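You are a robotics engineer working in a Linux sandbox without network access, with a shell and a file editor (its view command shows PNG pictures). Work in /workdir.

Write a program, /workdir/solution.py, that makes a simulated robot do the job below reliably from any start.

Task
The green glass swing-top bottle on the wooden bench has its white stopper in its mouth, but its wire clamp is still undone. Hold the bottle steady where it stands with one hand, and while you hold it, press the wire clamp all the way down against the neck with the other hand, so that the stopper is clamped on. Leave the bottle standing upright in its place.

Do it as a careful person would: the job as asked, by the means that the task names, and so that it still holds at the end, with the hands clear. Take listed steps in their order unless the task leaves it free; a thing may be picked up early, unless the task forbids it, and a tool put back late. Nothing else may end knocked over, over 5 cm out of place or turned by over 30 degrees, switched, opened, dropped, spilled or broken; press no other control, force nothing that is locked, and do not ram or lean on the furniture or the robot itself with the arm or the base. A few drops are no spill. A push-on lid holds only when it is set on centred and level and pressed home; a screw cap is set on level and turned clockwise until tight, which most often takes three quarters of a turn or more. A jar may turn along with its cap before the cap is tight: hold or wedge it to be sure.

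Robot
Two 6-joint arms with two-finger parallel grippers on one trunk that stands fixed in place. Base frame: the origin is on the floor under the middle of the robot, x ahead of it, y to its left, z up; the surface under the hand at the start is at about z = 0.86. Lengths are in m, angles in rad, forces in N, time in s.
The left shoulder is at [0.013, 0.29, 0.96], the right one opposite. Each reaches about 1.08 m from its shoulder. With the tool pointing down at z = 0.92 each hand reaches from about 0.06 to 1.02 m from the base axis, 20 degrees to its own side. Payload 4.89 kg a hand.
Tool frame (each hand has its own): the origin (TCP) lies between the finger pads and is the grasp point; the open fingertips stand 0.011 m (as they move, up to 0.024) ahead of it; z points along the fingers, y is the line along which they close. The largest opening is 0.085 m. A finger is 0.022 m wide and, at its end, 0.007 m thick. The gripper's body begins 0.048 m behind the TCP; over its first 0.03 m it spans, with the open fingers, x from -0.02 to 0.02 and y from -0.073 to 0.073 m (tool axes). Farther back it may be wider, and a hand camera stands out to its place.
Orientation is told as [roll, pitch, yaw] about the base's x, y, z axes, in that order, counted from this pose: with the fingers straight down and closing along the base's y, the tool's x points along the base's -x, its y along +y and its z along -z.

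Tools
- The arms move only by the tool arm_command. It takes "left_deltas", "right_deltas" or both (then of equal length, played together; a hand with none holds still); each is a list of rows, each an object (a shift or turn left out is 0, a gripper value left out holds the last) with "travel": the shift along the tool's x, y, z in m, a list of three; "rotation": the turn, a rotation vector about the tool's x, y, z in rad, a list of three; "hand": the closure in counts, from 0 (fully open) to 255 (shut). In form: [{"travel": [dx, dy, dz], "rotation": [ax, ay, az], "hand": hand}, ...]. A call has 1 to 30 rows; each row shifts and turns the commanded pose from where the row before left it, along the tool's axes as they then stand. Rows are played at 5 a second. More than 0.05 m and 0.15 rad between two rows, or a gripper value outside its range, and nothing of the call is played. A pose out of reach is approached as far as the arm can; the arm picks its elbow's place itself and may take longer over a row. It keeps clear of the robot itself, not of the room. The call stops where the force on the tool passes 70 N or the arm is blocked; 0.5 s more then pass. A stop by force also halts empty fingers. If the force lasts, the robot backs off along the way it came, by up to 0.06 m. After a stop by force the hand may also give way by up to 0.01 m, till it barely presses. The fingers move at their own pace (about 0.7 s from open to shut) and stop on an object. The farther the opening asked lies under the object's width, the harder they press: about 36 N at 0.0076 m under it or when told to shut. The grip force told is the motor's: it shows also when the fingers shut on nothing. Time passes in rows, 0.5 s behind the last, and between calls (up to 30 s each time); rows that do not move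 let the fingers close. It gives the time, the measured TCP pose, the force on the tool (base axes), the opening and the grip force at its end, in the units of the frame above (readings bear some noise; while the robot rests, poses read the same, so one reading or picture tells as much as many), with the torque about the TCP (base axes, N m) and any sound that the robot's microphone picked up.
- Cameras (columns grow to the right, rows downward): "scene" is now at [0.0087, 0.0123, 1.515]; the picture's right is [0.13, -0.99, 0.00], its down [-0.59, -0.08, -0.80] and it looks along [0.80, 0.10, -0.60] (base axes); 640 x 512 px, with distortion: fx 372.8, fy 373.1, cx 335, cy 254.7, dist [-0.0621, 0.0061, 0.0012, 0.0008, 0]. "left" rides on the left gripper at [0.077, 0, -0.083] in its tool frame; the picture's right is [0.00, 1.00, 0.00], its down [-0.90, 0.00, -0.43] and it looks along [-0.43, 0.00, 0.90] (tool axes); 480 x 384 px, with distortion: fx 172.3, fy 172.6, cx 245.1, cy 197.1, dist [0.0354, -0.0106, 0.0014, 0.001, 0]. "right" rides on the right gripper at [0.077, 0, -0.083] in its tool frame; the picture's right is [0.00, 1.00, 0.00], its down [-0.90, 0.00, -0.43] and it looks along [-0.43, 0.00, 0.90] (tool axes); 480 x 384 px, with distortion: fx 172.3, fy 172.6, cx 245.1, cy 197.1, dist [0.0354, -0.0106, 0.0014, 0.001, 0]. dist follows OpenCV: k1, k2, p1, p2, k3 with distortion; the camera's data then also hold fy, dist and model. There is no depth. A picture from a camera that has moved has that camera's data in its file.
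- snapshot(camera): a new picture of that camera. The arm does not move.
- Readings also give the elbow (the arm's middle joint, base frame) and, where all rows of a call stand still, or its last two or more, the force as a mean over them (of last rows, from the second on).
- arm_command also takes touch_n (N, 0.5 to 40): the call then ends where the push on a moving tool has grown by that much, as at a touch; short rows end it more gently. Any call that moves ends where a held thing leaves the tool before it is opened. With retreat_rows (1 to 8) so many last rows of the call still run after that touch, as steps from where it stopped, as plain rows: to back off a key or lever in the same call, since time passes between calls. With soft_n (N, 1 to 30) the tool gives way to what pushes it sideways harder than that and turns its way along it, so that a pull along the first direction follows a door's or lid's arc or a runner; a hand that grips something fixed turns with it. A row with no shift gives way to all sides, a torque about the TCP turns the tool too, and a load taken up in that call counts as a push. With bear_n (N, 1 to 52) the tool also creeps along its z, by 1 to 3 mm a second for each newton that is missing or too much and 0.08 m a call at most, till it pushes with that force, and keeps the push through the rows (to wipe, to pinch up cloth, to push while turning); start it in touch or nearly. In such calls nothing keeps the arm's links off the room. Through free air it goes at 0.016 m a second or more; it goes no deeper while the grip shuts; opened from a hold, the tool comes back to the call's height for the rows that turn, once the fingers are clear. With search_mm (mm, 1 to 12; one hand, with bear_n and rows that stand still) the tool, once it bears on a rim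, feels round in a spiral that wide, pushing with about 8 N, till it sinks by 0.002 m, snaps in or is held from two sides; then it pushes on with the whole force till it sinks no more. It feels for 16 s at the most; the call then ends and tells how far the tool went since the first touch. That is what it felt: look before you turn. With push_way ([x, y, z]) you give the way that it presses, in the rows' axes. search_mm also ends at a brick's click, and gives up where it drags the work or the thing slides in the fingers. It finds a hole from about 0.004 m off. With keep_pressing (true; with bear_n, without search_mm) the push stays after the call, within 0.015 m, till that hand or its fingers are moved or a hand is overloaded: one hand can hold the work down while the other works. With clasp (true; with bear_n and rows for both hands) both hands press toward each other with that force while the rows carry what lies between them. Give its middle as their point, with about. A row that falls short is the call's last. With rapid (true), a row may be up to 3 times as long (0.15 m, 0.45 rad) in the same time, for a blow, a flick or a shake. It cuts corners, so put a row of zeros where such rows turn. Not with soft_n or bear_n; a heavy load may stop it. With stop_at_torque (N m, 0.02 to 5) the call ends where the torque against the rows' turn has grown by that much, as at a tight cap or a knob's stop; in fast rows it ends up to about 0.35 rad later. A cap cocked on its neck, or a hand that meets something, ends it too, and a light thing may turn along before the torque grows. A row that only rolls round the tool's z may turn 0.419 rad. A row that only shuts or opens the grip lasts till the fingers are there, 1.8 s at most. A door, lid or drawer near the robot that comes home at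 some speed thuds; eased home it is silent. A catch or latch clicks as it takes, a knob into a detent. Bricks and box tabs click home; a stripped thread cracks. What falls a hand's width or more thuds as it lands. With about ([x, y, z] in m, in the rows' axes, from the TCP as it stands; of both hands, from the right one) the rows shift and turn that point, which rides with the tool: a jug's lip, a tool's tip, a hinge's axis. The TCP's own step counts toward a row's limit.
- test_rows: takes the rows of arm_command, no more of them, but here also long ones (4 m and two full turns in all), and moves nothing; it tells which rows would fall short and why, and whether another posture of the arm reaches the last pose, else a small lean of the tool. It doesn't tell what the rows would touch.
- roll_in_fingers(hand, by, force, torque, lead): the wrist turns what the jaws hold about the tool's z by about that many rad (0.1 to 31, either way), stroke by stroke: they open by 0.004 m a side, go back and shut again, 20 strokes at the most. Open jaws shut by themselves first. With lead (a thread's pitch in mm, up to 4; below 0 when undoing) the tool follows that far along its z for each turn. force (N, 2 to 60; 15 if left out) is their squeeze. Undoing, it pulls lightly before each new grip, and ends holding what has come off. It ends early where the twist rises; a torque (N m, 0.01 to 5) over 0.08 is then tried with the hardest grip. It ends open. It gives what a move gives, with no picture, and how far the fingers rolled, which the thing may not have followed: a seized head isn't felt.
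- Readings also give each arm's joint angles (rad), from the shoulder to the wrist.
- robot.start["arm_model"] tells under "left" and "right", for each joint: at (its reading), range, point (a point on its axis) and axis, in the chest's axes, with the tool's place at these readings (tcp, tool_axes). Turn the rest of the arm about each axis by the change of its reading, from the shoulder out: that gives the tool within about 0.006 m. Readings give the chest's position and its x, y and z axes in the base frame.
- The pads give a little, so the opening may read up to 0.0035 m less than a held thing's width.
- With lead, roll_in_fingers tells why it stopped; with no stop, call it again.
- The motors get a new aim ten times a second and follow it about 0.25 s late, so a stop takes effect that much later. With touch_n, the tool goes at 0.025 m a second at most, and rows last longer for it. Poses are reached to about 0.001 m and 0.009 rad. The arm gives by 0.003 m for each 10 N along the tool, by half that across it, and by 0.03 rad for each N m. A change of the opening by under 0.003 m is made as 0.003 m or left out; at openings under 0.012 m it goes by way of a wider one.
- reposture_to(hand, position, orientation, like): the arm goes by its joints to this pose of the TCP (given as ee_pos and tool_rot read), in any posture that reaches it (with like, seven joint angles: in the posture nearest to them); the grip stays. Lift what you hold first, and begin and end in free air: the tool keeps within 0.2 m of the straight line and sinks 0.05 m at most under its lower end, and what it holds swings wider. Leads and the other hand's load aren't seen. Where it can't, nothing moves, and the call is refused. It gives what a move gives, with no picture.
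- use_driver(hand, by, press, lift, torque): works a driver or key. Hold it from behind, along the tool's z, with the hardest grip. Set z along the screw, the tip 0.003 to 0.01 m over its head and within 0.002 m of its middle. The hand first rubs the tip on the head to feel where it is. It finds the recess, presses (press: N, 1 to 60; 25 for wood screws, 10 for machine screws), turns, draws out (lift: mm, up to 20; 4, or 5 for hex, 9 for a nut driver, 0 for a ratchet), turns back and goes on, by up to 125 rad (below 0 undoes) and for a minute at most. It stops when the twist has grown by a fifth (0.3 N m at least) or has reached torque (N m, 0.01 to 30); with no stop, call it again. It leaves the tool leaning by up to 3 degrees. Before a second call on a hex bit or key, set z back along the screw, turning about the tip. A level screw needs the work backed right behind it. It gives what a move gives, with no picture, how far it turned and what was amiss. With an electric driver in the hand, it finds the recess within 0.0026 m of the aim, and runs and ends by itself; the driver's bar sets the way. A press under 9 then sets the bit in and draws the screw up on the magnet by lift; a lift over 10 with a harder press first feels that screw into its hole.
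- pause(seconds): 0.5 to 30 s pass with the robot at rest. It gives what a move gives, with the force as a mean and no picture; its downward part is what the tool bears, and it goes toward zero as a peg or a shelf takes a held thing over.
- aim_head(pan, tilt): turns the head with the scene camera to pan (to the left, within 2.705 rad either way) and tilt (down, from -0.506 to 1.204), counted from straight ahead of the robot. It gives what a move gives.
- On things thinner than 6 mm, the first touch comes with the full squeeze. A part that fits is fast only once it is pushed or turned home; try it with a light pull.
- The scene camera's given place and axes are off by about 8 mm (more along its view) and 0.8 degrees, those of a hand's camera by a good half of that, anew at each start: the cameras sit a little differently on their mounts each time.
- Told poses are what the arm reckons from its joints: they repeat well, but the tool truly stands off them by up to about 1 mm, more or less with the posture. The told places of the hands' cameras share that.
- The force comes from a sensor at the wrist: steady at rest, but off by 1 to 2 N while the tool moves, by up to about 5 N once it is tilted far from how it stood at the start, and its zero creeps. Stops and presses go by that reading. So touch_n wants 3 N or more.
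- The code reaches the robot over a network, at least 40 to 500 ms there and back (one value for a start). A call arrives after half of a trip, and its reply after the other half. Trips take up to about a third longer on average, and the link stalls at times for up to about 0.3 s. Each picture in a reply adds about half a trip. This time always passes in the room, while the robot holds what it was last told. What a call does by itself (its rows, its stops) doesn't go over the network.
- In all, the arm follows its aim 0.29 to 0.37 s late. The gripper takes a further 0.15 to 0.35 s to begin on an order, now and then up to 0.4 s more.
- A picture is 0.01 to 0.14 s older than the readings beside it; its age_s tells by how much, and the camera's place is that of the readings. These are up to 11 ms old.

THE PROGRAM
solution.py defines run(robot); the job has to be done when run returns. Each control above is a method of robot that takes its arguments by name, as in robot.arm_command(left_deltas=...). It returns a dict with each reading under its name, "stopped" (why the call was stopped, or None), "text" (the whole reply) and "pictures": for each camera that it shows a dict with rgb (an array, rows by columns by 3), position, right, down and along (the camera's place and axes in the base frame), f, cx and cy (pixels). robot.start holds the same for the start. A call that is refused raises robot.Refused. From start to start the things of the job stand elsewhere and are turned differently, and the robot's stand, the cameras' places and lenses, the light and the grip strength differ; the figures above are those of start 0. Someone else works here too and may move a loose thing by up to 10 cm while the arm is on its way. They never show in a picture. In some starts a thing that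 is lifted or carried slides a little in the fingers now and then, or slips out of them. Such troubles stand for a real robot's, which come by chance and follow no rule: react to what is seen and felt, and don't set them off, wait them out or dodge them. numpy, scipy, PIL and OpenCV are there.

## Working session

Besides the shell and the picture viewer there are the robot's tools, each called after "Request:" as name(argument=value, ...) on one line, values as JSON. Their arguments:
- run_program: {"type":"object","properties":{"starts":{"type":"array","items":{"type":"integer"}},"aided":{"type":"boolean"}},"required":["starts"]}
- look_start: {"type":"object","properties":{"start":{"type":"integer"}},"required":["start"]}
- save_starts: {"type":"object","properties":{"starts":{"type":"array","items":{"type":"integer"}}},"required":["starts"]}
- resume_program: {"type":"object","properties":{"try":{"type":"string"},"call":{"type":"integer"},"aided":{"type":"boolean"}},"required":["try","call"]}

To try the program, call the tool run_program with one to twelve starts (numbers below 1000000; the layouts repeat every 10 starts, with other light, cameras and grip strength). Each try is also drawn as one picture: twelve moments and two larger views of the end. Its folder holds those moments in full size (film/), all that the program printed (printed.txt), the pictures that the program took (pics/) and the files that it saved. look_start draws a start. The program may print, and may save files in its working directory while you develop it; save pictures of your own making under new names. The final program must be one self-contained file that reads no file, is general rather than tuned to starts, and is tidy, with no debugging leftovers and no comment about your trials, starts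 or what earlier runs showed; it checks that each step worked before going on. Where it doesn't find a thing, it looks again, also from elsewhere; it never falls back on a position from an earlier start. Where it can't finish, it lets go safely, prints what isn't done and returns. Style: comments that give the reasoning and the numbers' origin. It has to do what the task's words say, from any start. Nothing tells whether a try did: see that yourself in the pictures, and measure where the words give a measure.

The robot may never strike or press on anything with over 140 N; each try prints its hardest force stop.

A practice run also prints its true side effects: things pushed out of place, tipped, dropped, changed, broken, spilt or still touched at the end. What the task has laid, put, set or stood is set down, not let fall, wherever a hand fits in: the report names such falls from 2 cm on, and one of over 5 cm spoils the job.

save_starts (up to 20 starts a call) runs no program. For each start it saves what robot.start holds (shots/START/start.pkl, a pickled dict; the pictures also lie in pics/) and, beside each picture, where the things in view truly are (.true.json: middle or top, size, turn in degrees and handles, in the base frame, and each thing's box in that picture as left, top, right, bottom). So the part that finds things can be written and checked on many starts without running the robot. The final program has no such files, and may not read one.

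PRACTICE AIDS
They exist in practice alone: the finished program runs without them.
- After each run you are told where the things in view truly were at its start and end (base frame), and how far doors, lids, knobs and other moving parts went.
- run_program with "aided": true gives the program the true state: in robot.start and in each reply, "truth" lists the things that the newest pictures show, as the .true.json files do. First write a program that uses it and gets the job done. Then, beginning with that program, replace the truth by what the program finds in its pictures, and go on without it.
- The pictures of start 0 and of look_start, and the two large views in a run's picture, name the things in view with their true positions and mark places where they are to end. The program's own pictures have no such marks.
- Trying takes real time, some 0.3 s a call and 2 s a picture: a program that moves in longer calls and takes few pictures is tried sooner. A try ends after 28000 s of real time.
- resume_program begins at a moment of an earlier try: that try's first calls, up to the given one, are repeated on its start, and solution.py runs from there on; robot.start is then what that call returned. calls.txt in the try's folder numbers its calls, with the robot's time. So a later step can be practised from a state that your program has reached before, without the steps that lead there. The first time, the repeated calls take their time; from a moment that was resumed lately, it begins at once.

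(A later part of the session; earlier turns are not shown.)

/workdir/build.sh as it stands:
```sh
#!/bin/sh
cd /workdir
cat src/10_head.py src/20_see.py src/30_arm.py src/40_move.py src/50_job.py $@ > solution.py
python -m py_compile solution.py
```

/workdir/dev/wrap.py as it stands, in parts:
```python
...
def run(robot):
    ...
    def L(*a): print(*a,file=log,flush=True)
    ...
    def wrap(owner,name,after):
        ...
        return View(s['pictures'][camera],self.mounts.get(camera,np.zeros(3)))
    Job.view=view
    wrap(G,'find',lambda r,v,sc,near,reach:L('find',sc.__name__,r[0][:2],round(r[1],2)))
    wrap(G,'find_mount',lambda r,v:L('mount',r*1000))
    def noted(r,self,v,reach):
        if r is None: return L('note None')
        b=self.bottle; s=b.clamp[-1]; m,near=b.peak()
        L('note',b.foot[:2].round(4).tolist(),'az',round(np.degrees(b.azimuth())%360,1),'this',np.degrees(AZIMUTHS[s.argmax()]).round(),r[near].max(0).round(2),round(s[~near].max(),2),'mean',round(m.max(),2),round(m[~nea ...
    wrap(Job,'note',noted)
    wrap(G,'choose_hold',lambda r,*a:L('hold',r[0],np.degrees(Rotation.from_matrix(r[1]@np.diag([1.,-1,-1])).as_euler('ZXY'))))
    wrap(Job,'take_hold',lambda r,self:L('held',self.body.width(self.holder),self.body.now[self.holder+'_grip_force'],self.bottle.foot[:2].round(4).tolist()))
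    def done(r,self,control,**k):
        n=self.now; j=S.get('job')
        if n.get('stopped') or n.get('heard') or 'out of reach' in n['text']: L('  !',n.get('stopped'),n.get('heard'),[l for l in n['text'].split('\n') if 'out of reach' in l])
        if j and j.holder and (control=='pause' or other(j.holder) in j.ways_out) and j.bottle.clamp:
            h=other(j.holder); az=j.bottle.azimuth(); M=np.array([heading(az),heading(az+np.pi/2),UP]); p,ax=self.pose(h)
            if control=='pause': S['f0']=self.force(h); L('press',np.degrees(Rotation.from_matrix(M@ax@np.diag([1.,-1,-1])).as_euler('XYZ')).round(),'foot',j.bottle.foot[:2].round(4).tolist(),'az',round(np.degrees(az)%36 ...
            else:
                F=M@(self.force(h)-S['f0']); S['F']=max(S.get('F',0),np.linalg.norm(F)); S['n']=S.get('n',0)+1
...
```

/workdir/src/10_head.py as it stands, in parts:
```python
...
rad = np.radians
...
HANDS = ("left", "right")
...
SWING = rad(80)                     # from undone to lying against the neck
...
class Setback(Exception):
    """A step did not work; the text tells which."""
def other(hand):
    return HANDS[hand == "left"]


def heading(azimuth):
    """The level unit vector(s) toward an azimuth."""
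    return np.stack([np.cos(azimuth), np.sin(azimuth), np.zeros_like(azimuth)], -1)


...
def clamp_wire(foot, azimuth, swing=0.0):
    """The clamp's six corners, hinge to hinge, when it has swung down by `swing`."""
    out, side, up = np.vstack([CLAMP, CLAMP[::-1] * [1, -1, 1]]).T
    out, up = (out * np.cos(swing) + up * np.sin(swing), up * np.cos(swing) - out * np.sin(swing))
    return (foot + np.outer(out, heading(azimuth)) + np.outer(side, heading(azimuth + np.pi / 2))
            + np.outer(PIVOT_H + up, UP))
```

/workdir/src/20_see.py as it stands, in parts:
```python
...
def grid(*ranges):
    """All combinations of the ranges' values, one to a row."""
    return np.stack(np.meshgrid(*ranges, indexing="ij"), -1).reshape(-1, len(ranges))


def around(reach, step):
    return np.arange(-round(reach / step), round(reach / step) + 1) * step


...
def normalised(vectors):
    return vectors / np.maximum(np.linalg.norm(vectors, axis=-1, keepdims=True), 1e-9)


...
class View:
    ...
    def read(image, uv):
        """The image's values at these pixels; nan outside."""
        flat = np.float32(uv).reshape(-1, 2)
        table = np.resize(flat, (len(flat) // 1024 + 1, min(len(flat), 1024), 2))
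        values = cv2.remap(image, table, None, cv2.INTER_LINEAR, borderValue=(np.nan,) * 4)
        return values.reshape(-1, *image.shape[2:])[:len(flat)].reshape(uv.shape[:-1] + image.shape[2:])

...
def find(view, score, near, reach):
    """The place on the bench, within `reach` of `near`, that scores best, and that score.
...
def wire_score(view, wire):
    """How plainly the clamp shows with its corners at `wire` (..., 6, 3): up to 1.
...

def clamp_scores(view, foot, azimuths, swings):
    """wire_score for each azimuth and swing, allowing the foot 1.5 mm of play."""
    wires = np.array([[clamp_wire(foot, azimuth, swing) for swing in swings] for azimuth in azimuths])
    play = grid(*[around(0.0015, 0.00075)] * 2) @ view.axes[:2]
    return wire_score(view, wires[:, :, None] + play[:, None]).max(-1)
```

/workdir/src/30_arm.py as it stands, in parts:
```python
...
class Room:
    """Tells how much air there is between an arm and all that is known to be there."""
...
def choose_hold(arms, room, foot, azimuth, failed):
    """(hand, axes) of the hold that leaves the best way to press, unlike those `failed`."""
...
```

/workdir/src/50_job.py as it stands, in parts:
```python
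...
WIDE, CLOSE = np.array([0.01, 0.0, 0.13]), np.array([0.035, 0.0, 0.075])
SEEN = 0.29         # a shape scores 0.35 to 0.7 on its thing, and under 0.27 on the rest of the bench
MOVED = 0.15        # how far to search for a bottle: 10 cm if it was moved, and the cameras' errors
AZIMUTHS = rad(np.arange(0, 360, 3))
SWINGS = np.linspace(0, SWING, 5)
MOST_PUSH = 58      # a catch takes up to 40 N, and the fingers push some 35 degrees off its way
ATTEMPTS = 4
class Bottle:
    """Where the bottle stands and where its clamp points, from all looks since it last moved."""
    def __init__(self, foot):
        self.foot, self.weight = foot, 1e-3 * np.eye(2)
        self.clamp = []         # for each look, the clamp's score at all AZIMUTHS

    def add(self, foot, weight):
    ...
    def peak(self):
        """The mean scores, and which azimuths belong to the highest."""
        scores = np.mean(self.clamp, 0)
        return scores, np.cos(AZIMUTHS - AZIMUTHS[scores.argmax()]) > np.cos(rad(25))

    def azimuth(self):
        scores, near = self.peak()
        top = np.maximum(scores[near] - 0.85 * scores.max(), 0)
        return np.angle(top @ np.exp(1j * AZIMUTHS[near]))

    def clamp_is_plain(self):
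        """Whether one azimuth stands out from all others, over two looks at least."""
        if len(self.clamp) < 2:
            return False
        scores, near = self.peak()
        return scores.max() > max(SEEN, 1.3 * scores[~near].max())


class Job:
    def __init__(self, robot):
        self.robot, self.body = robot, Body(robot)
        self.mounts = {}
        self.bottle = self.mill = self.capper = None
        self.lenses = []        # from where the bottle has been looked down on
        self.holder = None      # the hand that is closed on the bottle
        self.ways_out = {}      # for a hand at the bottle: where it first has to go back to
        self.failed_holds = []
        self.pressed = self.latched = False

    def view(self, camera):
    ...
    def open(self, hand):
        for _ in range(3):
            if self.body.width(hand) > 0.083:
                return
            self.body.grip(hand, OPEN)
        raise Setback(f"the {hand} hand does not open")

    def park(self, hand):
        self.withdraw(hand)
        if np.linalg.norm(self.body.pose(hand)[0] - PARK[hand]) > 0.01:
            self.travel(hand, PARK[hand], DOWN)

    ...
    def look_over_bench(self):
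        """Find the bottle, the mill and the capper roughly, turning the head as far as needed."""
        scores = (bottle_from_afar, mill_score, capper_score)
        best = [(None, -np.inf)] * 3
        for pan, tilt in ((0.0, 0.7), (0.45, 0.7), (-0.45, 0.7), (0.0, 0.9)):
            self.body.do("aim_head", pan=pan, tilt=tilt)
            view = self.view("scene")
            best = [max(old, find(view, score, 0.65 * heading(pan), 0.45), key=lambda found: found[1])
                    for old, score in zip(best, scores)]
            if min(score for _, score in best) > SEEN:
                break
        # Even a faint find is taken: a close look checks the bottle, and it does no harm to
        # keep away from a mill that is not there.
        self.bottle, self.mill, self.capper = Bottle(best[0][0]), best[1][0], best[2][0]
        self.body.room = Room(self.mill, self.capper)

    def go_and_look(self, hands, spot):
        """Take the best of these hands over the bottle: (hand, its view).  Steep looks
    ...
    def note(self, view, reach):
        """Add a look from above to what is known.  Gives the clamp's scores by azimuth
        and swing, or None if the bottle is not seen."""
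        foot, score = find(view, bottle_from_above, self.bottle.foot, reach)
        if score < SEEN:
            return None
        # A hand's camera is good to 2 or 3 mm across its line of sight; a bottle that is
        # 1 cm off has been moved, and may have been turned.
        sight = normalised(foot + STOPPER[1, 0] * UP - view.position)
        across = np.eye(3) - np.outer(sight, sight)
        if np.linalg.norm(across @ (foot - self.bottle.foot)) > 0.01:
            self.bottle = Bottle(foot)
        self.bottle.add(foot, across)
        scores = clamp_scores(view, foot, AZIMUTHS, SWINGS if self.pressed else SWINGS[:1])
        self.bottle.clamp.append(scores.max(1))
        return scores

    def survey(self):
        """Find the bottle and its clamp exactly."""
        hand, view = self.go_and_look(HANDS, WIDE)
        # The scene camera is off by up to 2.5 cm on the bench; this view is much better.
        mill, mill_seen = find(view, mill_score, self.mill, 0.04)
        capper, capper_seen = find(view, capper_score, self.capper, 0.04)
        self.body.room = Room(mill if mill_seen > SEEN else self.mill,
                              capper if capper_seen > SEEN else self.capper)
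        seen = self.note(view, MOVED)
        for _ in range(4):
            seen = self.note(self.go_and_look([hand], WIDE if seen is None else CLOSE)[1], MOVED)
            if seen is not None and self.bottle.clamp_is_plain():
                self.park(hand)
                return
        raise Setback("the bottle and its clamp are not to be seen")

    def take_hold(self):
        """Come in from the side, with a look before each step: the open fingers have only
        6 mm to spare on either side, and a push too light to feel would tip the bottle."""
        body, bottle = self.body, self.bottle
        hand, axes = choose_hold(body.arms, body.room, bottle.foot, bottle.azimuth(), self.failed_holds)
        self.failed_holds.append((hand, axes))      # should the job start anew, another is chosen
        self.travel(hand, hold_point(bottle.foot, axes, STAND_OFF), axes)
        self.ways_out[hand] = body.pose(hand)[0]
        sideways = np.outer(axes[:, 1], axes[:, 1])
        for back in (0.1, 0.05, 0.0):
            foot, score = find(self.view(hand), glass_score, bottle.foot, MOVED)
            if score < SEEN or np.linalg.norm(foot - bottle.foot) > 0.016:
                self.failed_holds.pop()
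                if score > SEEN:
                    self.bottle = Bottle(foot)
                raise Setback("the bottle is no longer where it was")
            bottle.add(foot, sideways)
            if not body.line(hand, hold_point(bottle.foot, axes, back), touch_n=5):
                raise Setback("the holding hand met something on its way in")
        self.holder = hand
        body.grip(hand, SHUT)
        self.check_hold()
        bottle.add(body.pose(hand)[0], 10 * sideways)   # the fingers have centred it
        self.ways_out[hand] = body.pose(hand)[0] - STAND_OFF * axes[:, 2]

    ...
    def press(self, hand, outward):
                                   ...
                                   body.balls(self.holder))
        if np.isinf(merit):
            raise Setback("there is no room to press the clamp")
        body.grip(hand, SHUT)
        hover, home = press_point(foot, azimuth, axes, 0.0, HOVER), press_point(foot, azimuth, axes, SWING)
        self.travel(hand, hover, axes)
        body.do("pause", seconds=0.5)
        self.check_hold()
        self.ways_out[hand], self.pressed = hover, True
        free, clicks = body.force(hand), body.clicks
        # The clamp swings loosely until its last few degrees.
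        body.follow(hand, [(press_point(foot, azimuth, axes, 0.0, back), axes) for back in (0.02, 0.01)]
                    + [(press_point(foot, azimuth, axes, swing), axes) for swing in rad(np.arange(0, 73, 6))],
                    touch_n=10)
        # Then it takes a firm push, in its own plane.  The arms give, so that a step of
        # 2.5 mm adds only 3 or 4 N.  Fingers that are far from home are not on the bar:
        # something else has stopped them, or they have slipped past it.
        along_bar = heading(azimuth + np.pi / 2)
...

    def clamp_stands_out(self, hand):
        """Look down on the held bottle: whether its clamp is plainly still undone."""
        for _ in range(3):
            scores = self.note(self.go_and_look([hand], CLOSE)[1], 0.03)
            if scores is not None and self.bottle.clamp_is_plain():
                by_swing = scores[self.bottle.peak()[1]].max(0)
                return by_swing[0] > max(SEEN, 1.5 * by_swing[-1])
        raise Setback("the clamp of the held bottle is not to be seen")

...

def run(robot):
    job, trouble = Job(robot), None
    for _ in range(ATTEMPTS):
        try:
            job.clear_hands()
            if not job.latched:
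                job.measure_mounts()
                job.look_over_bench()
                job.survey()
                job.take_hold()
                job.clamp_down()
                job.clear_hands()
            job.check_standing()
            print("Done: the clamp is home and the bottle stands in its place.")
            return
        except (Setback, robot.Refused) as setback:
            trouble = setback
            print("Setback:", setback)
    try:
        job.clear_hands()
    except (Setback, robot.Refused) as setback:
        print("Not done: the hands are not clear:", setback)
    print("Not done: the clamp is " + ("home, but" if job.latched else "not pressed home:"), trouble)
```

```bash
cd /workdir; for d in runs/011_*; do echo "== $d $(grep -c . $d/log.txt) $(grep '^hold' $d/log.txt) $(grep '^press' $d/log.txt | cut -c1-30) $(grep held $d/log.txt|cut -c1-18)"; grep '^note' $d/log.txt | cut -d' ' -f4- | cut -c1-110; echo "scores: $(grep '^find' $d/log.txt | awk '{printf "%s:%s ", substr($2,1,1) substr($2,14,2),$NF}')"; grep -A1 click $d/log.txt | tail -1; done
```

```text
== runs/011_start30 30 hold left [-177.5    0.    70. ] press [ 24.  12. -25.] foot [0 held 0.0714 31.6 [
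az 292.8 this 294.0 [0.54] 0.15 mean 0.54 0.15 steep 27.0 side 259
az 295.2 this 297.0 [0.54] 0.15 mean 0.51 0.13 steep 15.0 side 297
az 295.5 this 297.0 [0.43] 0.25 mean 0.48 0.17 steep 21.0 side 172
az 295.4 this 195.0 [0.13 0.13 0.17 0.16 0.31] 0.32 mean 0.43 0.18 steep 30.0 side 232
scores: bfa:0.54 m:0.52 c:0.52 m:0.29 c:0.61 bbo:0.51 bbo:0.58 g:0.61 g:0.61 g:0.51 bbo:0.53 bbo:0.47 bfa:0.54 
    [ 4.8 -0.6  0.8] [ 5.7 -3.7 11.6] 0.0714
== runs/011_start33 32 hold right [-110.    0.   70.] press [ 0. 20. -0.] foot [0.68 held 0.0707 38.5 [
az 142.8 this 144.0 [0.39] 0.2 mean 0.39 0.2 steep 26.0 side 36
az 140.7 this 138.0 [0.5] 0.22 mean 0.42 0.19 steep 16.0 side 101
az 141.2 this 144.0 [0.56] 0.24 mean 0.45 0.17 steep 24.0 side 355
az 140.7 this 129.0 [0.29 0.21 0.2  0.34 0.25] 0.33 mean 0.41 0.18 steep 24.0 side 296
scores: bfa:0.43 m:0.52 c:0.43 m:0.37 c:0.6 bbo:0.49 bbo:0.58 g:0.64 g:0.69 g:0.57 bbo:0.58 bbo:0.42 bfa:0.44 
    [ 2.  -0.2 -0.2] [ 7.6  0.2 16.3] 0.0707
== runs/011_start35 32 hold right [-117.5    0.    70. ] press [-0. 20.  0.] foot [0.70 held 0.0633 43.8 [
az 155.4 this 153.0 [0.48] 0.3 mean 0.48 0.3 steep 16.0 side 59
az 155.5 this 156.0 [0.47] 0.19 mean 0.47 0.21 steep 13.0 side 342
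az 153.4 this 153.0 [0.51] 0.26 mean 0.45 0.19 steep 13.0 side 135
az 153.9 this 165.0 [0.29 0.22 0.2  0.27 0.42] 0.32 mean 0.43 0.21 steep 21.0 side 58
scores: bfa:0.39 m:0.49 c:0.47 m:0.45 c:0.34 bbo:0.58 bbo:0.57 g:0.63 g:0.63 g:0.6 bbo:0.54 bbo:0.49 bfa:0.39 
    [ 1.   0.5 -0.4] [ 6.  -1.1 16.3] 0.0629
== runs/011_start36 32 hold left [175.   0.  70.] press [ 0. 20. -0.] foot [0.52 held 0.0715 24.9 [
az 236.7 this 234.0 [0.46] 0.21 mean 0.46 0.21 steep 14.0 side 289
az 236.5 this 237.0 [0.46] 0.22 mean 0.46 0.17 steep 13.0 side 17
az 237.3 this 237.0 [0.46] 0.3 mean 0.46 0.19 steep 16.0 side 213
az 236.8 this 237.0 [0.23 0.19 0.22 0.26 0.32] 0.26 mean 0.42 0.2 steep 24.0 side 304
scores: bfa:0.58 m:0.5 c:0.49 m:0.57 c:0.56 bbo:0.56 bbo:0.59 g:0.6 g:0.62 g:0.61 bbo:0.57 bbo:0.49 bfa:0.57 
    [ 1.4  0.2 -0.6] [ 7.  -0.6 14.7] 0.0715
== runs/011_start37 33 hold right [-110.    0.   70.] press [ 0. 20. -0.] foot [0.75 held 0.0627 29.1 [
az 215.6 this 213.0 [0.45] 0.28 mean 0.45 0.28 steep 27.0 side 324
az 216.0 this 216.0 [0.61] 0.21 mean 0.53 0.19 steep 15.0 side 53
az 216.0 this 216.0 [0.64] 0.29 mean 0.57 0.18 steep 22.0 side 280
az 216.0 this 225.0 [0.33 0.25 0.22 0.28 0.41] 0.32 mean 0.49 0.2 steep 23.0 side 338
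scores: bfa:0.38 m:0.46 c:0.46 m:0.4 c:0.61 bbo:0.53 bbo:0.59 g:0.66 g:0.65 g:0.56 bbo:0.61 bbo:0.57 bfa:0.37 
    [ 1.3  0.4 -0.2] [ 5.1 -2.  20.8] 0.0623
== runs/011_start38 31 hold left [115.   0.  70.] press [-0. 20.  0.] foot [0.47 held 0.0664 37.8 [
az 274.4 this 273.0 [0.6] 0.19 mean 0.6 0.19 steep 21.0 side 273
az 274.5 this 276.0 [0.42] 0.23 mean 0.5 0.18 steep 15.0 side 212
az 273.5 this 270.0 [0.49] 0.19 mean 0.48 0.18 steep 16.0 side 322
az 273.8 this 276.0 [0.15 0.14 0.14 0.11 0.37] 0.22 mean 0.45 0.16 steep 31.0 side 264
scores: bfa:0.63 m:0.58 c:0.6 m:0.39 c:0.56 bbo:0.53 bbo:0.57 g:0.59 g:0.63 g:0.6 bbo:0.58 bbo:0.57 bfa:0.64 
    [ 2.9  0.5 -0.1] [ 5.8 -3.6 16.1] 0.0659
```

```bash
cd /workdir; python - <<'E'
p='src/50_job.py'; s=open(p).read()
a=s.index('    def clamp_stands_out'); b=s.index('def run(robot)')
s=s[:a]+'''    def look_at_held(self, hand):
        """Look down on the held bottle.  True if its clamp is plainly still undone."""
        for _ in range(3):
            scores = self.note(self.go_and_look([hand], CLOSE)[1], 0.03)
            if scores is not None and self.bottle.clamp_is_plain():
                by_swing = scores[self.bottle.peak()[1]].max(0)
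                return by_swing[0] > max(SEEN, 1.4 * by_swing[-1])
        raise Setback("the clamp of the held bottle is not to be seen")

    def clamp_down(self):
        """The last 4 degrees do not show in a picture, so it is the click that tells that
        the clamp is home, unless two looks show it still standing out.  A miss is tried
        again, first a little farther in, then farther out."""
        hand = other(self.holder)
        self.look_at_held(hand)
        for outward in (0.0, -0.004, 0.004):
            self.latched = self.press(hand, outward)
            if self.look_at_held(hand) and self.look_at_held(hand):
                self.latched = False
            if self.latched:
                return
        raise Setback("the clamp did not click home")

    def check_standing(self):
        """The bottle's shape fits only if it stands upright.  The scene camera's error
        is allowed for; if that camera is in doubt, a hand has a look."""
        if find(self.view("scene"), bottle_from_afar, self.bottle.foot, 0.04)[1] < SEEN:
            hand, view = self.go_and_look(HANDS, WIDE)
            self.park(hand)
            if find(view, bottle_from_above, self.bottle.foot, 0.02)[1] < SEEN:
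                raise Setback("the bottle is not seen standing in its place")


'''+s[b:]
open(p,'w').write(s)
E
cat > dev/stress1.py <<'E'


_run2=run
def run(robot):
    # which offset to try depends on the layout, so that one batch covers all four directions
    b=[o for o in (robot.start['truth']['things'] if isinstance(robot.start['truth'],dict) else robot.start['truth']) if o['name']=='swing-top bottle'][0]
    x=round(b['centre'][0],2)
    way={0.52:(1,0),0.68:(-1,0),0.70:(0,1),0.53:(-1,0),0.76:(1,0),0.66:(0,-1)}.get(x,(1,0))
    sizes=[.012,.009,.006,.003,0,0,0,0,0,0,0,0]
    press=Job.press
    def bad(self,hand,outward):
        d=sizes.pop(0); az=self.bottle.azimuth(); f=self.bottle.foot.copy()
        self.bottle.foot=f+d*(way[0]*heading(az)+way[1]*heading(az+np.pi/2)); c=self.body.clicks
        try: r=press(self,hand,0.0)
        finally: self.bottle.foot=f
        T=robot.snapshot(camera='scene')['truth']; T={o['name']:o for o in (T['things'] if isinstance(T,dict) else T)}
        B=T.get('swing-top bottle',{})
        print('offset',way,d,'clicked',r,T.get('bottle wire bail',{}).get('now'),B.get('centre'),B.get('yaw'),B.get('tilt'))
        return r
    Job.press=bad
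    _run2(robot)
E
./build.sh dev/wrap.py dev/stress1.py
```

```text
(no output)
```

Request:
run_program(starts=[12,13,15,14], aided=true)

```text
start 12: the program ran to its end; ended at 156 s after 81 calls; force stops 0; side effects: none; picture: runs/012_start12/film.png
truly, at the start (base frame, m): swing-top bottle middle [0.517, 0.034, 0.99], turned 145.0 degrees; bottle wire bail middle [0.503, 0.014, 1.107], turned to 80.0 degrees (shut 0.0, open 80.0); bottle stopper middle [0.517, 0.034, 1.128], turned to 0.0 degrees (shut 0.0, open 115.0); crown cap middle [0.426, -0.16, 0.863], turned 169.0 degrees; crown cap middle [0.408, -0.115, 0.863], turned 117.0 degrees; crown cap middle [0.434, -0.07, 0.863], turned 140.0 degrees
truly, at the end (base frame, m): swing-top bottle middle [0.516, 0.034, 0.99], turned 145.0 degrees; bottle wire bail middle [0.505, 0.018, 1.07], turned to -0.0 degrees (shut 0.0, open 80.0); bottle capper lever middle [0.716, -0.3, 1.315], turned to 0.0 degrees (shut 0.0, open 73.0); bottle stopper middle [0.516, 0.034, 1.128], turned to 0.1 degrees (shut 0.0, open 115.0)
truly, parts that move: bottle wire bail turns from 0 (shut) to 80 (open) degrees: 80 at the start, 0 to 80 on the way, -0 at the end; bottle stopper turns from 0 (shut) to 115 (open) degrees: 0 at the start, 0 to 0.1 on the way, 0.1 at the end; bottle capper lever turns from 0 (shut) to 73 (open) degrees: 0 at the start, 0 to 0 on the way, 0 at the end; tomato mill crank turns from 0 (shut) to 360 (open) degrees: 0 at the start, 0 to 0 on the way, 0 at the end; first bench drawer slides from 0 (shut) to 328 (open) mm: 0 at the start, 0 to 0 on the way, 0 at the end; second bench drawer slides from 0 (shut) to 328 (open) mm: 0 at the start, 0 to 0 on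 the way, 0 at the end
offset (1, 0) 0.012 clicked False 79.9 [0.516, 0.034, 0.99] 145.0 0
offset (1, 0) 0.009 clicked False 79.7 [0.516, 0.034, 0.99] 145.0 0
offset (1, 0) 0.006 clicked True -0.0 [0.516, 0.034, 0.99] 145.0 0
Done: the clamp is home and the bottle stands in its place.
F 22 steps 30

start 13: the program ran to its end; ended at 93 s after 48 calls; force stops 0; side effects: none; picture: runs/012_start13/film.png
truly, at the start (base frame, m): swing-top bottle middle [0.682, -0.01, 0.99], turned 50.0 degrees; bottle wire bail middle [0.663, 0.006, 1.107], turned to 80.0 degrees (shut 0.0, open 80.0); bottle stopper middle [0.682, -0.01, 1.128], turned to 0.0 degrees (shut 0.0, open 115.0); bottle capper lever middle [0.666, -0.35, 1.315], turned to 0.0 degrees (shut 0.0, open 73.0); tomato mill crank middle [0.588, 0.146, 0.962], turned to 0.0 degrees (shut 0.0, open 360.0); crown cap middle [0.414, -0.125, 0.863], turned 117.0 degrees
truly, at the end (base frame, m): swing-top bottle middle [0.681, -0.009, 0.99], turned 51.0 degrees; bottle wire bail middle [0.666, 0.003, 1.07], turned to -0.0 degrees (shut 0.0, open 80.0); bottle capper lever middle [0.666, -0.35, 1.315], turned to 0.0 degrees (shut 0.0, open 73.0)
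truly, parts that move: bottle wire bail turns from 0 (shut) to 80 (open) degrees: 80 at the start, -0 to 80 on the way, -0 at the end; bottle stopper turns from 0 (shut) to 115 (open) degrees: 0 at the start, 0 to 0.1 on the way, 0.1 at the end; bottle capper lever turns from 0 (shut) to 73 (open) degrees: 0 at the start, 0 to 0 on the way, 0 at the end; tomato mill crank turns from 0 (shut) to 360 (open) degrees: 0 at the start, 0 to 0 on the way, 0 at the end; radio tuning knob turns from 0 (shut) to 270 (open) degrees: 0 at the start, 0 to 0 on the way, 0 at the end; radio volume knob turns from 0 (shut) to 270 (open) degrees: 0 at the start, 0 to 0 on the way, 0 at the end; second bench drawer slides from 0 (shut) to 328 (open) mm: 0 at the start, 0 to 0 on the way, 0 at the end; first bench drawer slides from 0 (shut) to 328 (open) mm: 0 at the start, 0 to 0 on the way, 0 at the end
offset (-1, 0) 0.012 clicked True -0.0 [0.682, -0.009, 0.99] 51.0 0
Done: the clamp is home and the bottle stands in its place.
F 61 steps 15

start 15: the program ran to its end; ended at 90 s after 44 calls; force stops 0; side effects: none; picture: runs/012_start15/film.png
truly, at the start (base frame, m): swing-top bottle middle [0.703, 0.101, 0.99], turned 64.0 degrees; bottle wire bail middle [0.681, 0.112, 1.107], turned to 80.0 degrees (shut 0.0, open 80.0); bottle capper lever middle [0.666, -0.25, 1.315], turned to 0.0 degrees (shut 0.0, open 73.0); tomato mill crank middle [0.588, 0.246, 0.962], turned to 0.0 degrees (shut 0.0, open 360.0); bottle stopper middle [0.703, 0.101, 1.128], turned to 0.0 degrees (shut 0.0, open 115.0); crown cap middle [0.56, -0.065, 0.863], turned 117.0 degrees; crown cap middle [0.578, -0.11, 0.863], turned 169.0 degrees
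truly, at the end (base frame, m): swing-top bottle middle [0.701, 0.1, 0.99], turned 63.0 degrees; bottle wire bail middle [0.684, 0.109, 1.07], turned to -0.0 degrees (shut 0.0, open 80.0); bottle capper lever middle [0.666, -0.25, 1.315], turned to 0.0 degrees (shut 0.0, open 73.0)
truly, parts that move: bottle wire bail turns from 0 (shut) to 80 (open) degrees: 80 at the start, -0 to 80 on the way, -0 at the end; bottle capper lever turns from 0 (shut) to 73 (open) degrees: 0 at the start, 0 to 0 on the way, 0 at the end; tomato mill crank turns from 0 (shut) to 360 (open) degrees: 0 at the start, 0 to 0 on the way, 0 at the end; bottle stopper turns from 0 (shut) to 115 (open) degrees: 0 at the start, 0 to 0 on the way, 0 at the end; radio tuning knob turns from 0 (shut) to 270 (open) degrees: 0 at the start, 0 to 0 on the way, 0 at the end; radio volume knob turns from 0 (shut) to 270 (open) degrees: 0 at the start, 0 to 0 on the way, 0 at the end; second bench drawer slides from 0 (shut) to 328 (open) mm: 0 at the start, 0 to 0 on the way, 0 at the end; first bench drawer slides from 0 (shut) to 328 (open) mm: 0 at the start, 0 to 0 on the way, 0 at the end
offset (0, 1) 0.012 clicked True -0.0 [0.702, 0.101, 0.99] 63.0 1
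Done: the clamp is home and the bottle stands in its place.
F 21 steps 11

start 14: the program ran to its end; ended at 90 s after 42 calls; force stops 0; side effects: none; picture: runs/012_start14/film.png
truly, at the start (base frame, m): swing-top bottle middle [0.663, -0.07, 0.99], turned 114.0 degrees; bottle wire bail middle [0.64, -0.08, 1.107], turned to 80.0 degrees (shut 0.0, open 80.0); tomato mill crank middle [0.588, 0.146, 0.962], turned to 0.0 degrees (shut 0.0, open 360.0); bottle stopper middle [0.663, -0.07, 1.128], turned to 0.0 degrees (shut 0.0, open 115.0); bottle capper lever middle [0.666, -0.35, 1.315], turned to 0.0 degrees (shut 0.0, open 73.0); crown cap middle [0.482, -0.12, 0.863], turned 140.0 degrees
truly, at the end (base frame, m): swing-top bottle middle [0.663, -0.071, 0.99], turned 114.0 degrees; bottle wire bail middle [0.645, -0.079, 1.07], turned to -0.0 degrees (shut 0.0, open 80.0); bottle capper lever middle [0.666, -0.35, 1.315], turned to 0.0 degrees (shut 0.0, open 73.0)
truly, parts that move: bottle wire bail turns from 0 (shut) to 80 (open) degrees: 80 at the start, -0 to 80 on the way, -0 at the end; tomato mill crank turns from 0 (shut) to 360 (open) degrees: 0 at the start, 0 to 0 on the way, 0 at the end; bottle stopper turns from 0 (shut) to 115 (open) degrees: 0 at the start, 0 to 0.2 on the way, 0.1 at the end; bottle capper lever turns from 0 (shut) to 73 (open) degrees: 0 at the start, 0 to 0 on the way, 0 at the end; radio tuning knob turns from 0 (shut) to 270 (open) degrees: 0 at the start, 0 to 0 on the way, 0 at the end; radio volume knob turns from 0 (shut) to 270 (open) degrees: 0 at the start, 0 to 0 on the way, 0 at the end; second bench drawer slides from 0 (shut) to 328 (open) mm: 0 at the start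, 0 to 0 on the way, 0 at the end; first bench drawer slides from 0 (shut) to 328 (open) mm: 0 at the start, 0 to 0 on the way, 0 at the end
offset (0, -1) 0.012 clicked True -0.0 [0.664, -0.07, 0.99] 114.0 1
Done: the clamp is home and the bottle stands in its place.
F 22 steps 9
```

```bash
cd /workdir; cat > dev/stress2.py <<'E'


_run2=run
def run(robot):
    global MOST_PUSH
    b=[o for o in (robot.start['truth']['things'] if isinstance(robot.start['truth'],dict) else robot.start['truth']) if o['name']=='swing-top bottle'][0]
    x=round(b['centre'][0],2)
    mode={0.52:'scene',0.68:'toward',0.53:'side',0.76:'weak',0.48:'weak',0.75:'side2'}.get(x,'scene')
    print('mode',mode); S={'n':0}
    if mode=='scene':
        f=Job.look_over_bench
        def g(self):
            f(self); S['n']+=1
            if S['n']==1: self.bottle.foot=self.bottle.foot+[.07,-.07,0]
        Job.look_over_bench=g
    elif mode=='weak':
        f=Job.clamp_down
        def g(self):
            global MOST_PUSH
            S['n']+=1; MOST_PUSH=2 if S['n']==1 else 58
            f(self)
        Job.clamp_down=g
    else:
        f=Job.take_hold
        def g(self):
            S['n']+=1
            if S['n']==1:
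                h,ax=choose_hold(self.body.arms,self.body.room,self.bottle.foot,self.bottle.azimuth(),[])
                d={'toward':normalised(ax[:,2]*[1,1,0]),'side':-ax[:,1],'side2':ax[:,1]}[mode]
                self.bottle.foot=self.bottle.foot+(.1 if mode=='toward' else .06)*d
            f(self)
        Job.take_hold=g
    _run2(robot)
E
./build.sh dev/wrap.py dev/stress2.py
```

```text
(no output)
```

Request:
run_program(starts=[12,13,16,17,18,11], aided=true)

```text
start 12: the program ran to its end; ended at 86 s after 41 calls; force stops 0; side effects: none; picture: runs/013_start12/film.png
truly, at the start (base frame, m): swing-top bottle middle [0.517, 0.034, 0.99], turned 145.0 degrees; bottle wire bail middle [0.503, 0.014, 1.107], turned to 80.0 degrees (shut 0.0, open 80.0); bottle stopper middle [0.517, 0.034, 1.128], turned to 0.0 degrees (shut 0.0, open 115.0); crown cap middle [0.426, -0.16, 0.863], turned 169.0 degrees; crown cap middle [0.408, -0.115, 0.863], turned 117.0 degrees; crown cap middle [0.434, -0.07, 0.863], turned 140.0 degrees
truly, at the end (base frame, m): swing-top bottle middle [0.517, 0.034, 0.99], turned 147.0 degrees; bottle wire bail middle [0.506, 0.018, 1.07], turned to -0.0 degrees (shut 0.0, open 80.0); bottle capper lever middle [0.716, -0.3, 1.315], turned to 0.0 degrees (shut 0.0, open 73.0); bottle stopper middle [0.517, 0.034, 1.128], turned to 0.1 degrees (shut 0.0, open 115.0)
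truly, parts that move: bottle wire bail turns from 0 (shut) to 80 (open) degrees: 80 at the start, -0 to 80 on the way, -0 at the end; bottle stopper turns from 0 (shut) to 115 (open) degrees: 0 at the start, 0 to 0.1 on the way, 0.1 at the end; bottle capper lever turns from 0 (shut) to 73 (open) degrees: 0 at the start, 0 to 0 on the way, 0 at the end; tomato mill crank turns from 0 (shut) to 360 (open) degrees: 0 at the start, 0 to 0 on the way, 0 at the end; first bench drawer slides from 0 (shut) to 328 (open) mm: 0 at the start, 0 to 0 on the way, 0 at the end; second bench drawer slides from 0 (shut) to 328 (open) mm: 0 at the start, 0 to 0 on the way, 0 at the end
mode scene
Done: the clamp is home and the bottle stands in its place.
F 20 steps 9

start 13: the program ran to its end; ended at 114 s after 52 calls; force stops 0; side effects: none; picture: runs/013_start13/film.png
truly, at the start (base frame, m): swing-top bottle middle [0.682, -0.01, 0.99], turned 50.0 degrees; bottle wire bail middle [0.663, 0.006, 1.107], turned to 80.0 degrees (shut 0.0, open 80.0); bottle stopper middle [0.682, -0.01, 1.128], turned to 0.0 degrees (shut 0.0, open 115.0); bottle capper lever middle [0.666, -0.35, 1.315], turned to 0.0 degrees (shut 0.0, open 73.0); tomato mill crank middle [0.588, 0.146, 0.962], turned to 0.0 degrees (shut 0.0, open 360.0); crown cap middle [0.414, -0.125, 0.863], turned 117.0 degrees
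truly, at the end (base frame, m): swing-top bottle middle [0.682, -0.01, 0.99], turned 50.0 degrees; bottle wire bail middle [0.667, 0.003, 1.07], turned to -0.0 degrees (shut 0.0, open 80.0); bottle capper lever middle [0.666, -0.35, 1.315], turned to 0.0 degrees (shut 0.0, open 73.0)
truly, parts that move: bottle wire bail turns from 0 (shut) to 80 (open) degrees: 80 at the start, -0 to 80 on the way, -0 at the end; bottle stopper turns from 0 (shut) to 115 (open) degrees: 0 at the start, 0 to 0.1 on the way, 0.1 at the end; bottle capper lever turns from 0 (shut) to 73 (open) degrees: 0 at the start, 0 to 0 on the way, 0 at the end; tomato mill crank turns from 0 (shut) to 360 (open) degrees: 0 at the start, 0 to 0 on the way, 0 at the end; radio tuning knob turns from 0 (shut) to 270 (open) degrees: 0 at the start, 0 to 0 on the way, 0 at the end; radio volume knob turns from 0 (shut) to 270 (open) degrees: 0 at the start, 0 to 0 on the way, 0 at the end; second bench drawer slides from 0 (shut) to 328 (open) mm: 0 at the start, 0 to 0 on the way, 0 at the end; first bench drawer slides from 0 (shut) to 328 (open) mm: 0 at the start, 0 to 0 on the way, 0 at the end
mode toward
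Setback: the bottle is no longer where it was
Done: the clamp is home and the bottle stands in its place.
F 21 steps 10

start 16: the program ran to its end; ended at 117 s after 51 calls; force stops 0; side effects: none; picture: runs/013_start16/film.png
truly, at the start (base frame, m): swing-top bottle middle [0.529, 0.125, 0.99], turned 149.0 degrees; bottle wire bail middle [0.516, 0.104, 1.107], turned to 80.0 degrees (shut 0.0, open 80.0); bottle stopper middle [0.529, 0.125, 1.128], turned to 0.0 degrees (shut 0.0, open 115.0); tomato mill crank middle [0.588, 0.196, 0.962], turned to 0.0 degrees (shut 0.0, open 360.0); bottle capper lever middle [0.666, -0.3, 1.315], turned to 0.0 degrees (shut 0.0, open 73.0)
truly, at the end (base frame, m): swing-top bottle middle [0.529, 0.125, 0.99], turned 149.0 degrees; bottle wire bail middle [0.519, 0.108, 1.07], turned to -0.0 degrees (shut 0.0, open 80.0); bottle stopper middle [0.529, 0.125, 1.128], turned to 0.0 degrees (shut 0.0, open 115.0); bottle capper lever middle [0.666, -0.3, 1.315], turned to 0.0 degrees (shut 0.0, open 73.0)
truly, parts that move: bottle wire bail turns from 0 (shut) to 80 (open) degrees: 80 at the start, -0 to 80 on the way, -0 at the end; bottle stopper turns from 0 (shut) to 115 (open) degrees: 0 at the start, 0 to 0 on the way, 0 at the end; tomato mill crank turns from 0 (shut) to 360 (open) degrees: 0 at the start, 0 to 0 on the way, 0 at the end; bottle capper lever turns from 0 (shut) to 73 (open) degrees: 0 at the start, 0 to 0 on the way, 0 at the end; radio tuning knob turns from 0 (shut) to 270 (open) degrees: 0 at the start, 0 to 0 on the way, 0 at the end; radio volume knob turns from 0 (shut) to 270 (open) degrees: 0 at the start, 0 to 0 on the way, 0 at the end; first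 bench drawer slides from 0 (shut) to 328 (open) mm: 0 at the start, 0 to 0 on the way, 0 at the end
mode side
Setback: the bottle is no longer where it was
Done: the clamp is home and the bottle stands in its place.
F 21 steps 9

start 17: the program ran to its end; ended at 197 s after 95 calls; force stops 0; side effects: none; picture: runs/013_start17/film.png
truly, at the start (base frame, m): swing-top bottle middle [0.756, 0.104, 0.99], turned 126.0 degrees; bottle wire bail middle [0.736, 0.09, 1.107], turned to 80.0 degrees (shut 0.0, open 80.0); bottle stopper middle [0.756, 0.104, 1.128], turned to 0.0 degrees (shut 0.0, open 115.0); tomato mill crank middle [0.638, 0.196, 0.962], turned to 0.0 degrees (shut 0.0, open 360.0); bottle capper lever middle [0.716, -0.3, 1.315], turned to 0.0 degrees (shut 0.0, open 73.0); crown cap middle [0.421, -0.07, 0.863], turned 140.0 degrees; crown cap middle [0.413, -0.16, 0.863], turned 169.0 degrees; crown cap middle [0.395, -0.115, 0.863], turned 117.0 degrees
truly, at the end (base frame, m): swing-top bottle middle [0.757, 0.105, 0.99], turned 131.0 degrees; bottle wire bail middle [0.742, 0.092, 1.07], turned to -0.0 degrees (shut 0.0, open 80.0); bottle capper lever middle [0.716, -0.3, 1.315], turned to 0.0 degrees (shut 0.0, open 73.0)
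truly, parts that move: bottle wire bail turns from 0 (shut) to 80 (open) degrees: 80 at the start, 0 to 80 on the way, -0 at the end; bottle stopper turns from 0 (shut) to 115 (open) degrees: 0 at the start, 0 to 0.1 on the way, 0.1 at the end; tomato mill crank turns from 0 (shut) to 360 (open) degrees: 0 at the start, 0 to 0 on the way, 0 at the end; bottle capper lever turns from 0 (shut) to 73 (open) degrees: 0 at the start, 0 to 0 on the way, 0 at the end; radio tuning knob turns from 0 (shut) to 270 (open) degrees: 0 at the start, 0 to 0 on the way, 0 at the end; radio volume knob turns from 0 (shut) to 270 (open) degrees: 0 at the start, 0 to 0 on the way, 0 at the end; second bench drawer slides from 0 (shut) to 328 (open) mm: 0 at the start, 0 to 0 on the way, 0 at the end; first bench drawer slides from 0 (shut) to 328 (open) mm: 0 at the start, 0 to 0 on the way, 0 at the end
mode weak
Setback: the clamp did not click home
Done: the clamp is home and the bottle stands in its place.
F 29 steps 22

start 18: the program ran to its end; ended at 258 s after 105 calls; force stops 0; side effects: none; picture: runs/013_start18/film.png
truly, at the start (base frame, m): swing-top bottle middle [0.479, -0.062, 0.99], turned -175.0 degrees; bottle wire bail middle [0.481, -0.087, 1.107], turned to 80.0 degrees (shut 0.0, open 80.0); bottle stopper middle [0.479, -0.062, 1.128], turned to 0.0 degrees (shut 0.0, open 115.0); bottle capper lever middle [0.617, -0.35, 1.315], turned to 0.0 degrees (shut 0.0, open 73.0); tomato mill crank middle [0.538, 0.146, 0.962], turned to 0.0 degrees (shut 0.0, open 360.0); crown cap middle [0.39, -0.075, 0.863], turned 140.0 degrees; crown cap middle [0.364, -0.12, 0.863], turned 117.0 degrees; crown cap middle [0.382, -0.165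, 0.863], turned 169.0 degrees
truly, at the end (base frame, m): swing-top bottle middle [0.478, -0.063, 0.99], turned -178.0 degrees; bottle wire bail middle [0.479, -0.084, 1.072], turned to 4.0 degrees (shut 0.0, open 80.0); bottle capper lever middle [0.617, -0.35, 1.315], turned to 0.0 degrees (shut 0.0, open 73.0); bottle stopper middle [0.478, -0.063, 1.128], turned to 0.1 degrees (shut 0.0, open 115.0)
truly, parts that move: bottle wire bail turns from 0 (shut) to 80 (open) degrees: 80 at the start, 3.7 to 80 on the way, 4 at the end; bottle stopper turns from 0 (shut) to 115 (open) degrees: 0 at the start, 0 to 0.1 on the way, 0.1 at the end; bottle capper lever turns from 0 (shut) to 73 (open) degrees: 0 at the start, 0 to 0 on the way, 0 at the end; tomato mill crank turns from 0 (shut) to 360 (open) degrees: 0 at the start, 0 to 0 on the way, 0 at the end; first bench drawer slides from 0 (shut) to 328 (open) mm: 0 at the start, 0 to 0 on the way, 0 at the end; second bench drawer slides from 0 (shut) to 328 (open) mm: 0 at the start, 0 to 0 on the way, 0 at the end
mode weak
Setback: the clamp did not click home
Setback: the clamp of the held bottle is not to be seen
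Setback: the bottle and its clamp are not to be seen
Setback: the bottle and its clamp are not to be seen
Not done: the clamp is not pressed home: the bottle and its clamp are not to be seen
F 5 steps 11

start 11: the program ran to its end; ended at 107 s after 50 calls; force stops 0; side effects: none; picture: runs/013_start11/film.png
truly, at the start (base frame, m): swing-top bottle middle [0.747, -0.007, 0.99], turned 85.0 degrees; bottle wire bail middle [0.722, -0.005, 1.107], turned to 80.0 degrees (shut 0.0, open 80.0); bottle capper lever middle [0.666, -0.3, 1.315], turned to 0.0 degrees (shut 0.0, open 73.0); tomato mill crank middle [0.588, 0.196, 0.962], turned to 0.0 degrees (shut 0.0, open 360.0)
truly, at the end (base frame, m): swing-top bottle middle [0.747, -0.007, 0.99], turned 86.0 degrees; bottle wire bail middle [0.728, -0.006, 1.07], turned to -0.0 degrees (shut 0.0, open 80.0); bottle capper lever middle [0.666, -0.3, 1.315], turned to 0.0 degrees (shut 0.0, open 73.0)
truly, parts that move: bottle wire bail turns from 0 (shut) to 80 (open) degrees: 80 at the start, -0 to 80 on the way, -0 at the end; bottle capper lever turns from 0 (shut) to 73 (open) degrees: 0 at the start, 0 to 0 on the way, 0 at the end; tomato mill crank turns from 0 (shut) to 360 (open) degrees: 0 at the start, 0 to 0 on the way, 0 at the end; bottle stopper turns from 0 (shut) to 115 (open) degrees: 0 at the start, 0 to 0.1 on the way, 0.1 at the end; radio tuning knob turns from 0 (shut) to 270 (open) degrees: 0 at the start, 0 to 0 on the way, 0 at the end; radio volume knob turns from 0 (shut) to 270 (open) degrees: 0 at the start, 0 to 0 on the way, 0 at the end; second bench drawer slides from 0 (shut) to 328 (open) mm: 0 at the start, 0 to 0 on the way,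 0 at the end
mode side2
Setback: the bottle is no longer where it was
Done: the clamp is home and the bottle stands in its place.
F 14 steps 8
```

```bash
cd /workdir; grep '^note' runs/013_start18/log.txt | tail -14 | cut -d' ' -f4- | cut -c1-110; python - <<'E'
p='src/50_job.py'; s=open(p).read()
def rep(a,b):
    global s
    assert s.count(a)==1,a
    s=s.replace(a,b)
rep("SWINGS = np.linspace(0, SWING, 5)\n","")
rep('''        self.clamp = []         # for each look, the clamp's score at all AZIMUTHS
''','''        self.clamp = []         # for each look, the undone clamp's score at all AZIMUTHS
        self.pressed = False    # once it hangs down, the clamp shows too faintly to tell its way
''')
rep("        self.pressed = self.latched = False\n","        self.latched = False\n")
rep('''        self.bottle, self.mill, self.capper = Bottle(best[0][0]), best[1][0], best[2][0]
        self.body.room = Room(self.mill, self.capper)
''','''        foot, self.mill, self.capper = (place for place, _ in best)
        self.body.room = Room(self.mill, self.capper)
        if not (self.bottle and self.bottle.pressed and np.linalg.norm(foot - self.bottle.foot) < ROUGH):
            self.bottle = Bottle(foot)
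''')
rep('''MOVED = 0.15        # how far to search for a bottle: 10 cm if it was moved, and the cameras' errors
''','''ROUGH = 0.04        # the scene camera's 8 mm and 0.8 degrees come to as much as 3 cm on the bench
MOVED = 0.1 + ROUGH     # how far to search for a bottle that someone may have moved
''')
rep('''        """Add a look from above to what is known.  Gives the clamp's scores by azimuth
        and swing, or None if the bottle is not seen."""''','''        """Add a look from above to what is known.  Gives the bottle's foot as this view
        has it, or None if the bottle is not seen."""''')
rep('''        scores = clamp_scores(view, foot, AZIMUTHS, SWINGS if self.pressed else SWINGS[:1])
        self.bottle.clamp.append(scores.max(1))
        return scores
''','''        if not self.bottle.pressed:
            self.bottle.clamp.append(clamp_scores(view, foot, AZIMUTHS, 0.0))
        return foot
''')
rep('''        # The scene camera is off by up to 2.5 cm on the bench; this view is much better.
        mill, mill_seen = find(view, mill_score, self.mill, 0.04)
        capper, capper_seen = find(view, capper_score, self.capper, 0.04)
''','''        # What this view shows of the mill and the capper is better than the scene camera's.
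        mill, mill_seen = find(view, mill_score, self.mill, ROUGH)
        capper, capper_seen = find(view, capper_score, self.capper, ROUGH)
''')
rep("        self.ways_out[hand], self.pressed = hover, True\n","        self.ways_out[hand], self.bottle.pressed = hover, True\n")
rep('''            scores = self.note(self.go_and_look([hand], CLOSE)[1], 0.03)
            if scores is not None and self.bottle.clamp_is_plain():
                by_swing = scores[self.bottle.peak()[1]].max(0)
                return by_swing[0] > max(SEEN, 1.4 * by_swing[-1])
''','''            _, view = self.go_and_look([hand], CLOSE)
            foot = self.note(view, 0.03)
            if foot is not None and self.bottle.clamp_is_plain():
                azimuths = self.bottle.azimuth() + rad(around(9, 3))
                undone, down = (clamp_scores(view, foot, azimuths, swing).max() for swing in (0.0, SWING))
                return undone > max(SEEN, 1.4 * down)
''')
rep("bottle_from_afar, self.bottle.foot, 0.04)","bottle_from_afar, self.bottle.foot, ROUGH)")
rep('''        """Come in from the side, with a look before each step: the open fingers have only
        6 mm to spare on either side, and a push too light to feel would tip the bottle."""''','''        """Come in from the side, with a look before each step: the open fingers have only
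        6 mm to spare on either side, and a push too light to feel would tip the bottle.
        These looks are sharp sideways, but may be 1 cm off in depth."""''')
open(p,'w').write(s)
p='src/20_see.py'; s=open(p).read()
a=s.index('def clamp_scores')
s=s[:a]+'''def clamp_scores(view, foot, azimuths, swing):
    """wire_score for each azimuth, allowing the foot 1.5 mm of play."""
    wires = np.array([clamp_wire(foot, azimuth, swing) for azimuth in azimuths])
    play = grid(*[around(0.0015, 0.00075)] * 2) @ view.axes[:2]
    return wire_score(view, wires[:, None] + play[:, None]).max(-1)
'''
open(p,'w').write(s)
p='dev/wrap.py'; s=open(p).read()
s=s.replace("r[near].max(0).round(2),","round(s.max(),2),")
s=s.replace("    wrap(Job,'note',noted)\n","    wrap(Job,'note',noted)\n    wrap(G,'clamp_scores',lambda r,v,f,az,sw:len(az)<20 and L('swing',round(np.degrees(sw)),round(r.max(),2)))\n")
open(p,'w').write(s)
E
./build.sh dev/wrap.py dev/stress2.py
```

```text
az 267.8 this 270.0 [0.15 0.14 0.15 0.13 0.31] 0.25 mean 0.29 0.22 steep 14.0 side 318
az 264.9 this 144.0 [0.23 0.15 0.1  0.17 0.07] 0.24 mean 0.24 0.2 steep 14.0 side 180
az 266.2 this 270.0 [0.14 0.16 0.11 0.1  0.27] 0.21 mean 0.25 0.2 steep 21.0 side 255
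az 268.7 this 270.0 [0.16 0.13 0.14 0.21 0.38] 0.32 mean 0.28 0.22 steep 14.0 side 326
az 157.0 this 159.0 [0.23 0.16 0.16 0.23 0.22] 0.22 mean 0.23 0.22 steep 17.0 side 308
az 157.3 this 270.0 [0.2  0.15 0.16 0.21 0.13] 0.32 mean 0.22 0.21 steep 22.0 side 7
az 264.1 this 237.0 [0.16 0.16 0.15 0.2  0.22] 0.25 mean 0.21 0.19 steep 14.0 side 335
az 248.9 this 135.0 [0.16 0.19 0.15 0.2  0.16] 0.22 mean 0.19 0.18 steep 13.0 side 202
az 260.3 this 273.0 [0.15 0.17 0.14 0.12 0.35] 0.21 mean 0.21 0.18 steep 22.0 side 266
az 183.9 this 183.0 [0.2  0.19 0.24 0.19 0.28] 0.24 mean 0.28 0.24 steep 15.0 side 37
az 241.3 this 246.0 [0.16 0.18 0.15 0.22 0.13] 0.21 mean 0.23 0.21 steep 13.0 side 208
az 244.7 this 267.0 [0.14 0.12 0.11 0.12 0.25] 0.24 mean 0.21 0.19 steep 22.0 side 281
az 253.3 this 267.0 [0.18 0.18 0.19 0.23 0.3 ] 0.25 mean 0.22 0.19 steep 14.0 side 347
az 246.7 this 135.0 [0.16 0.17 0.15 0.2  0.14] 0.21 mean 0.22 0.18 steep 13.0 side 205
```

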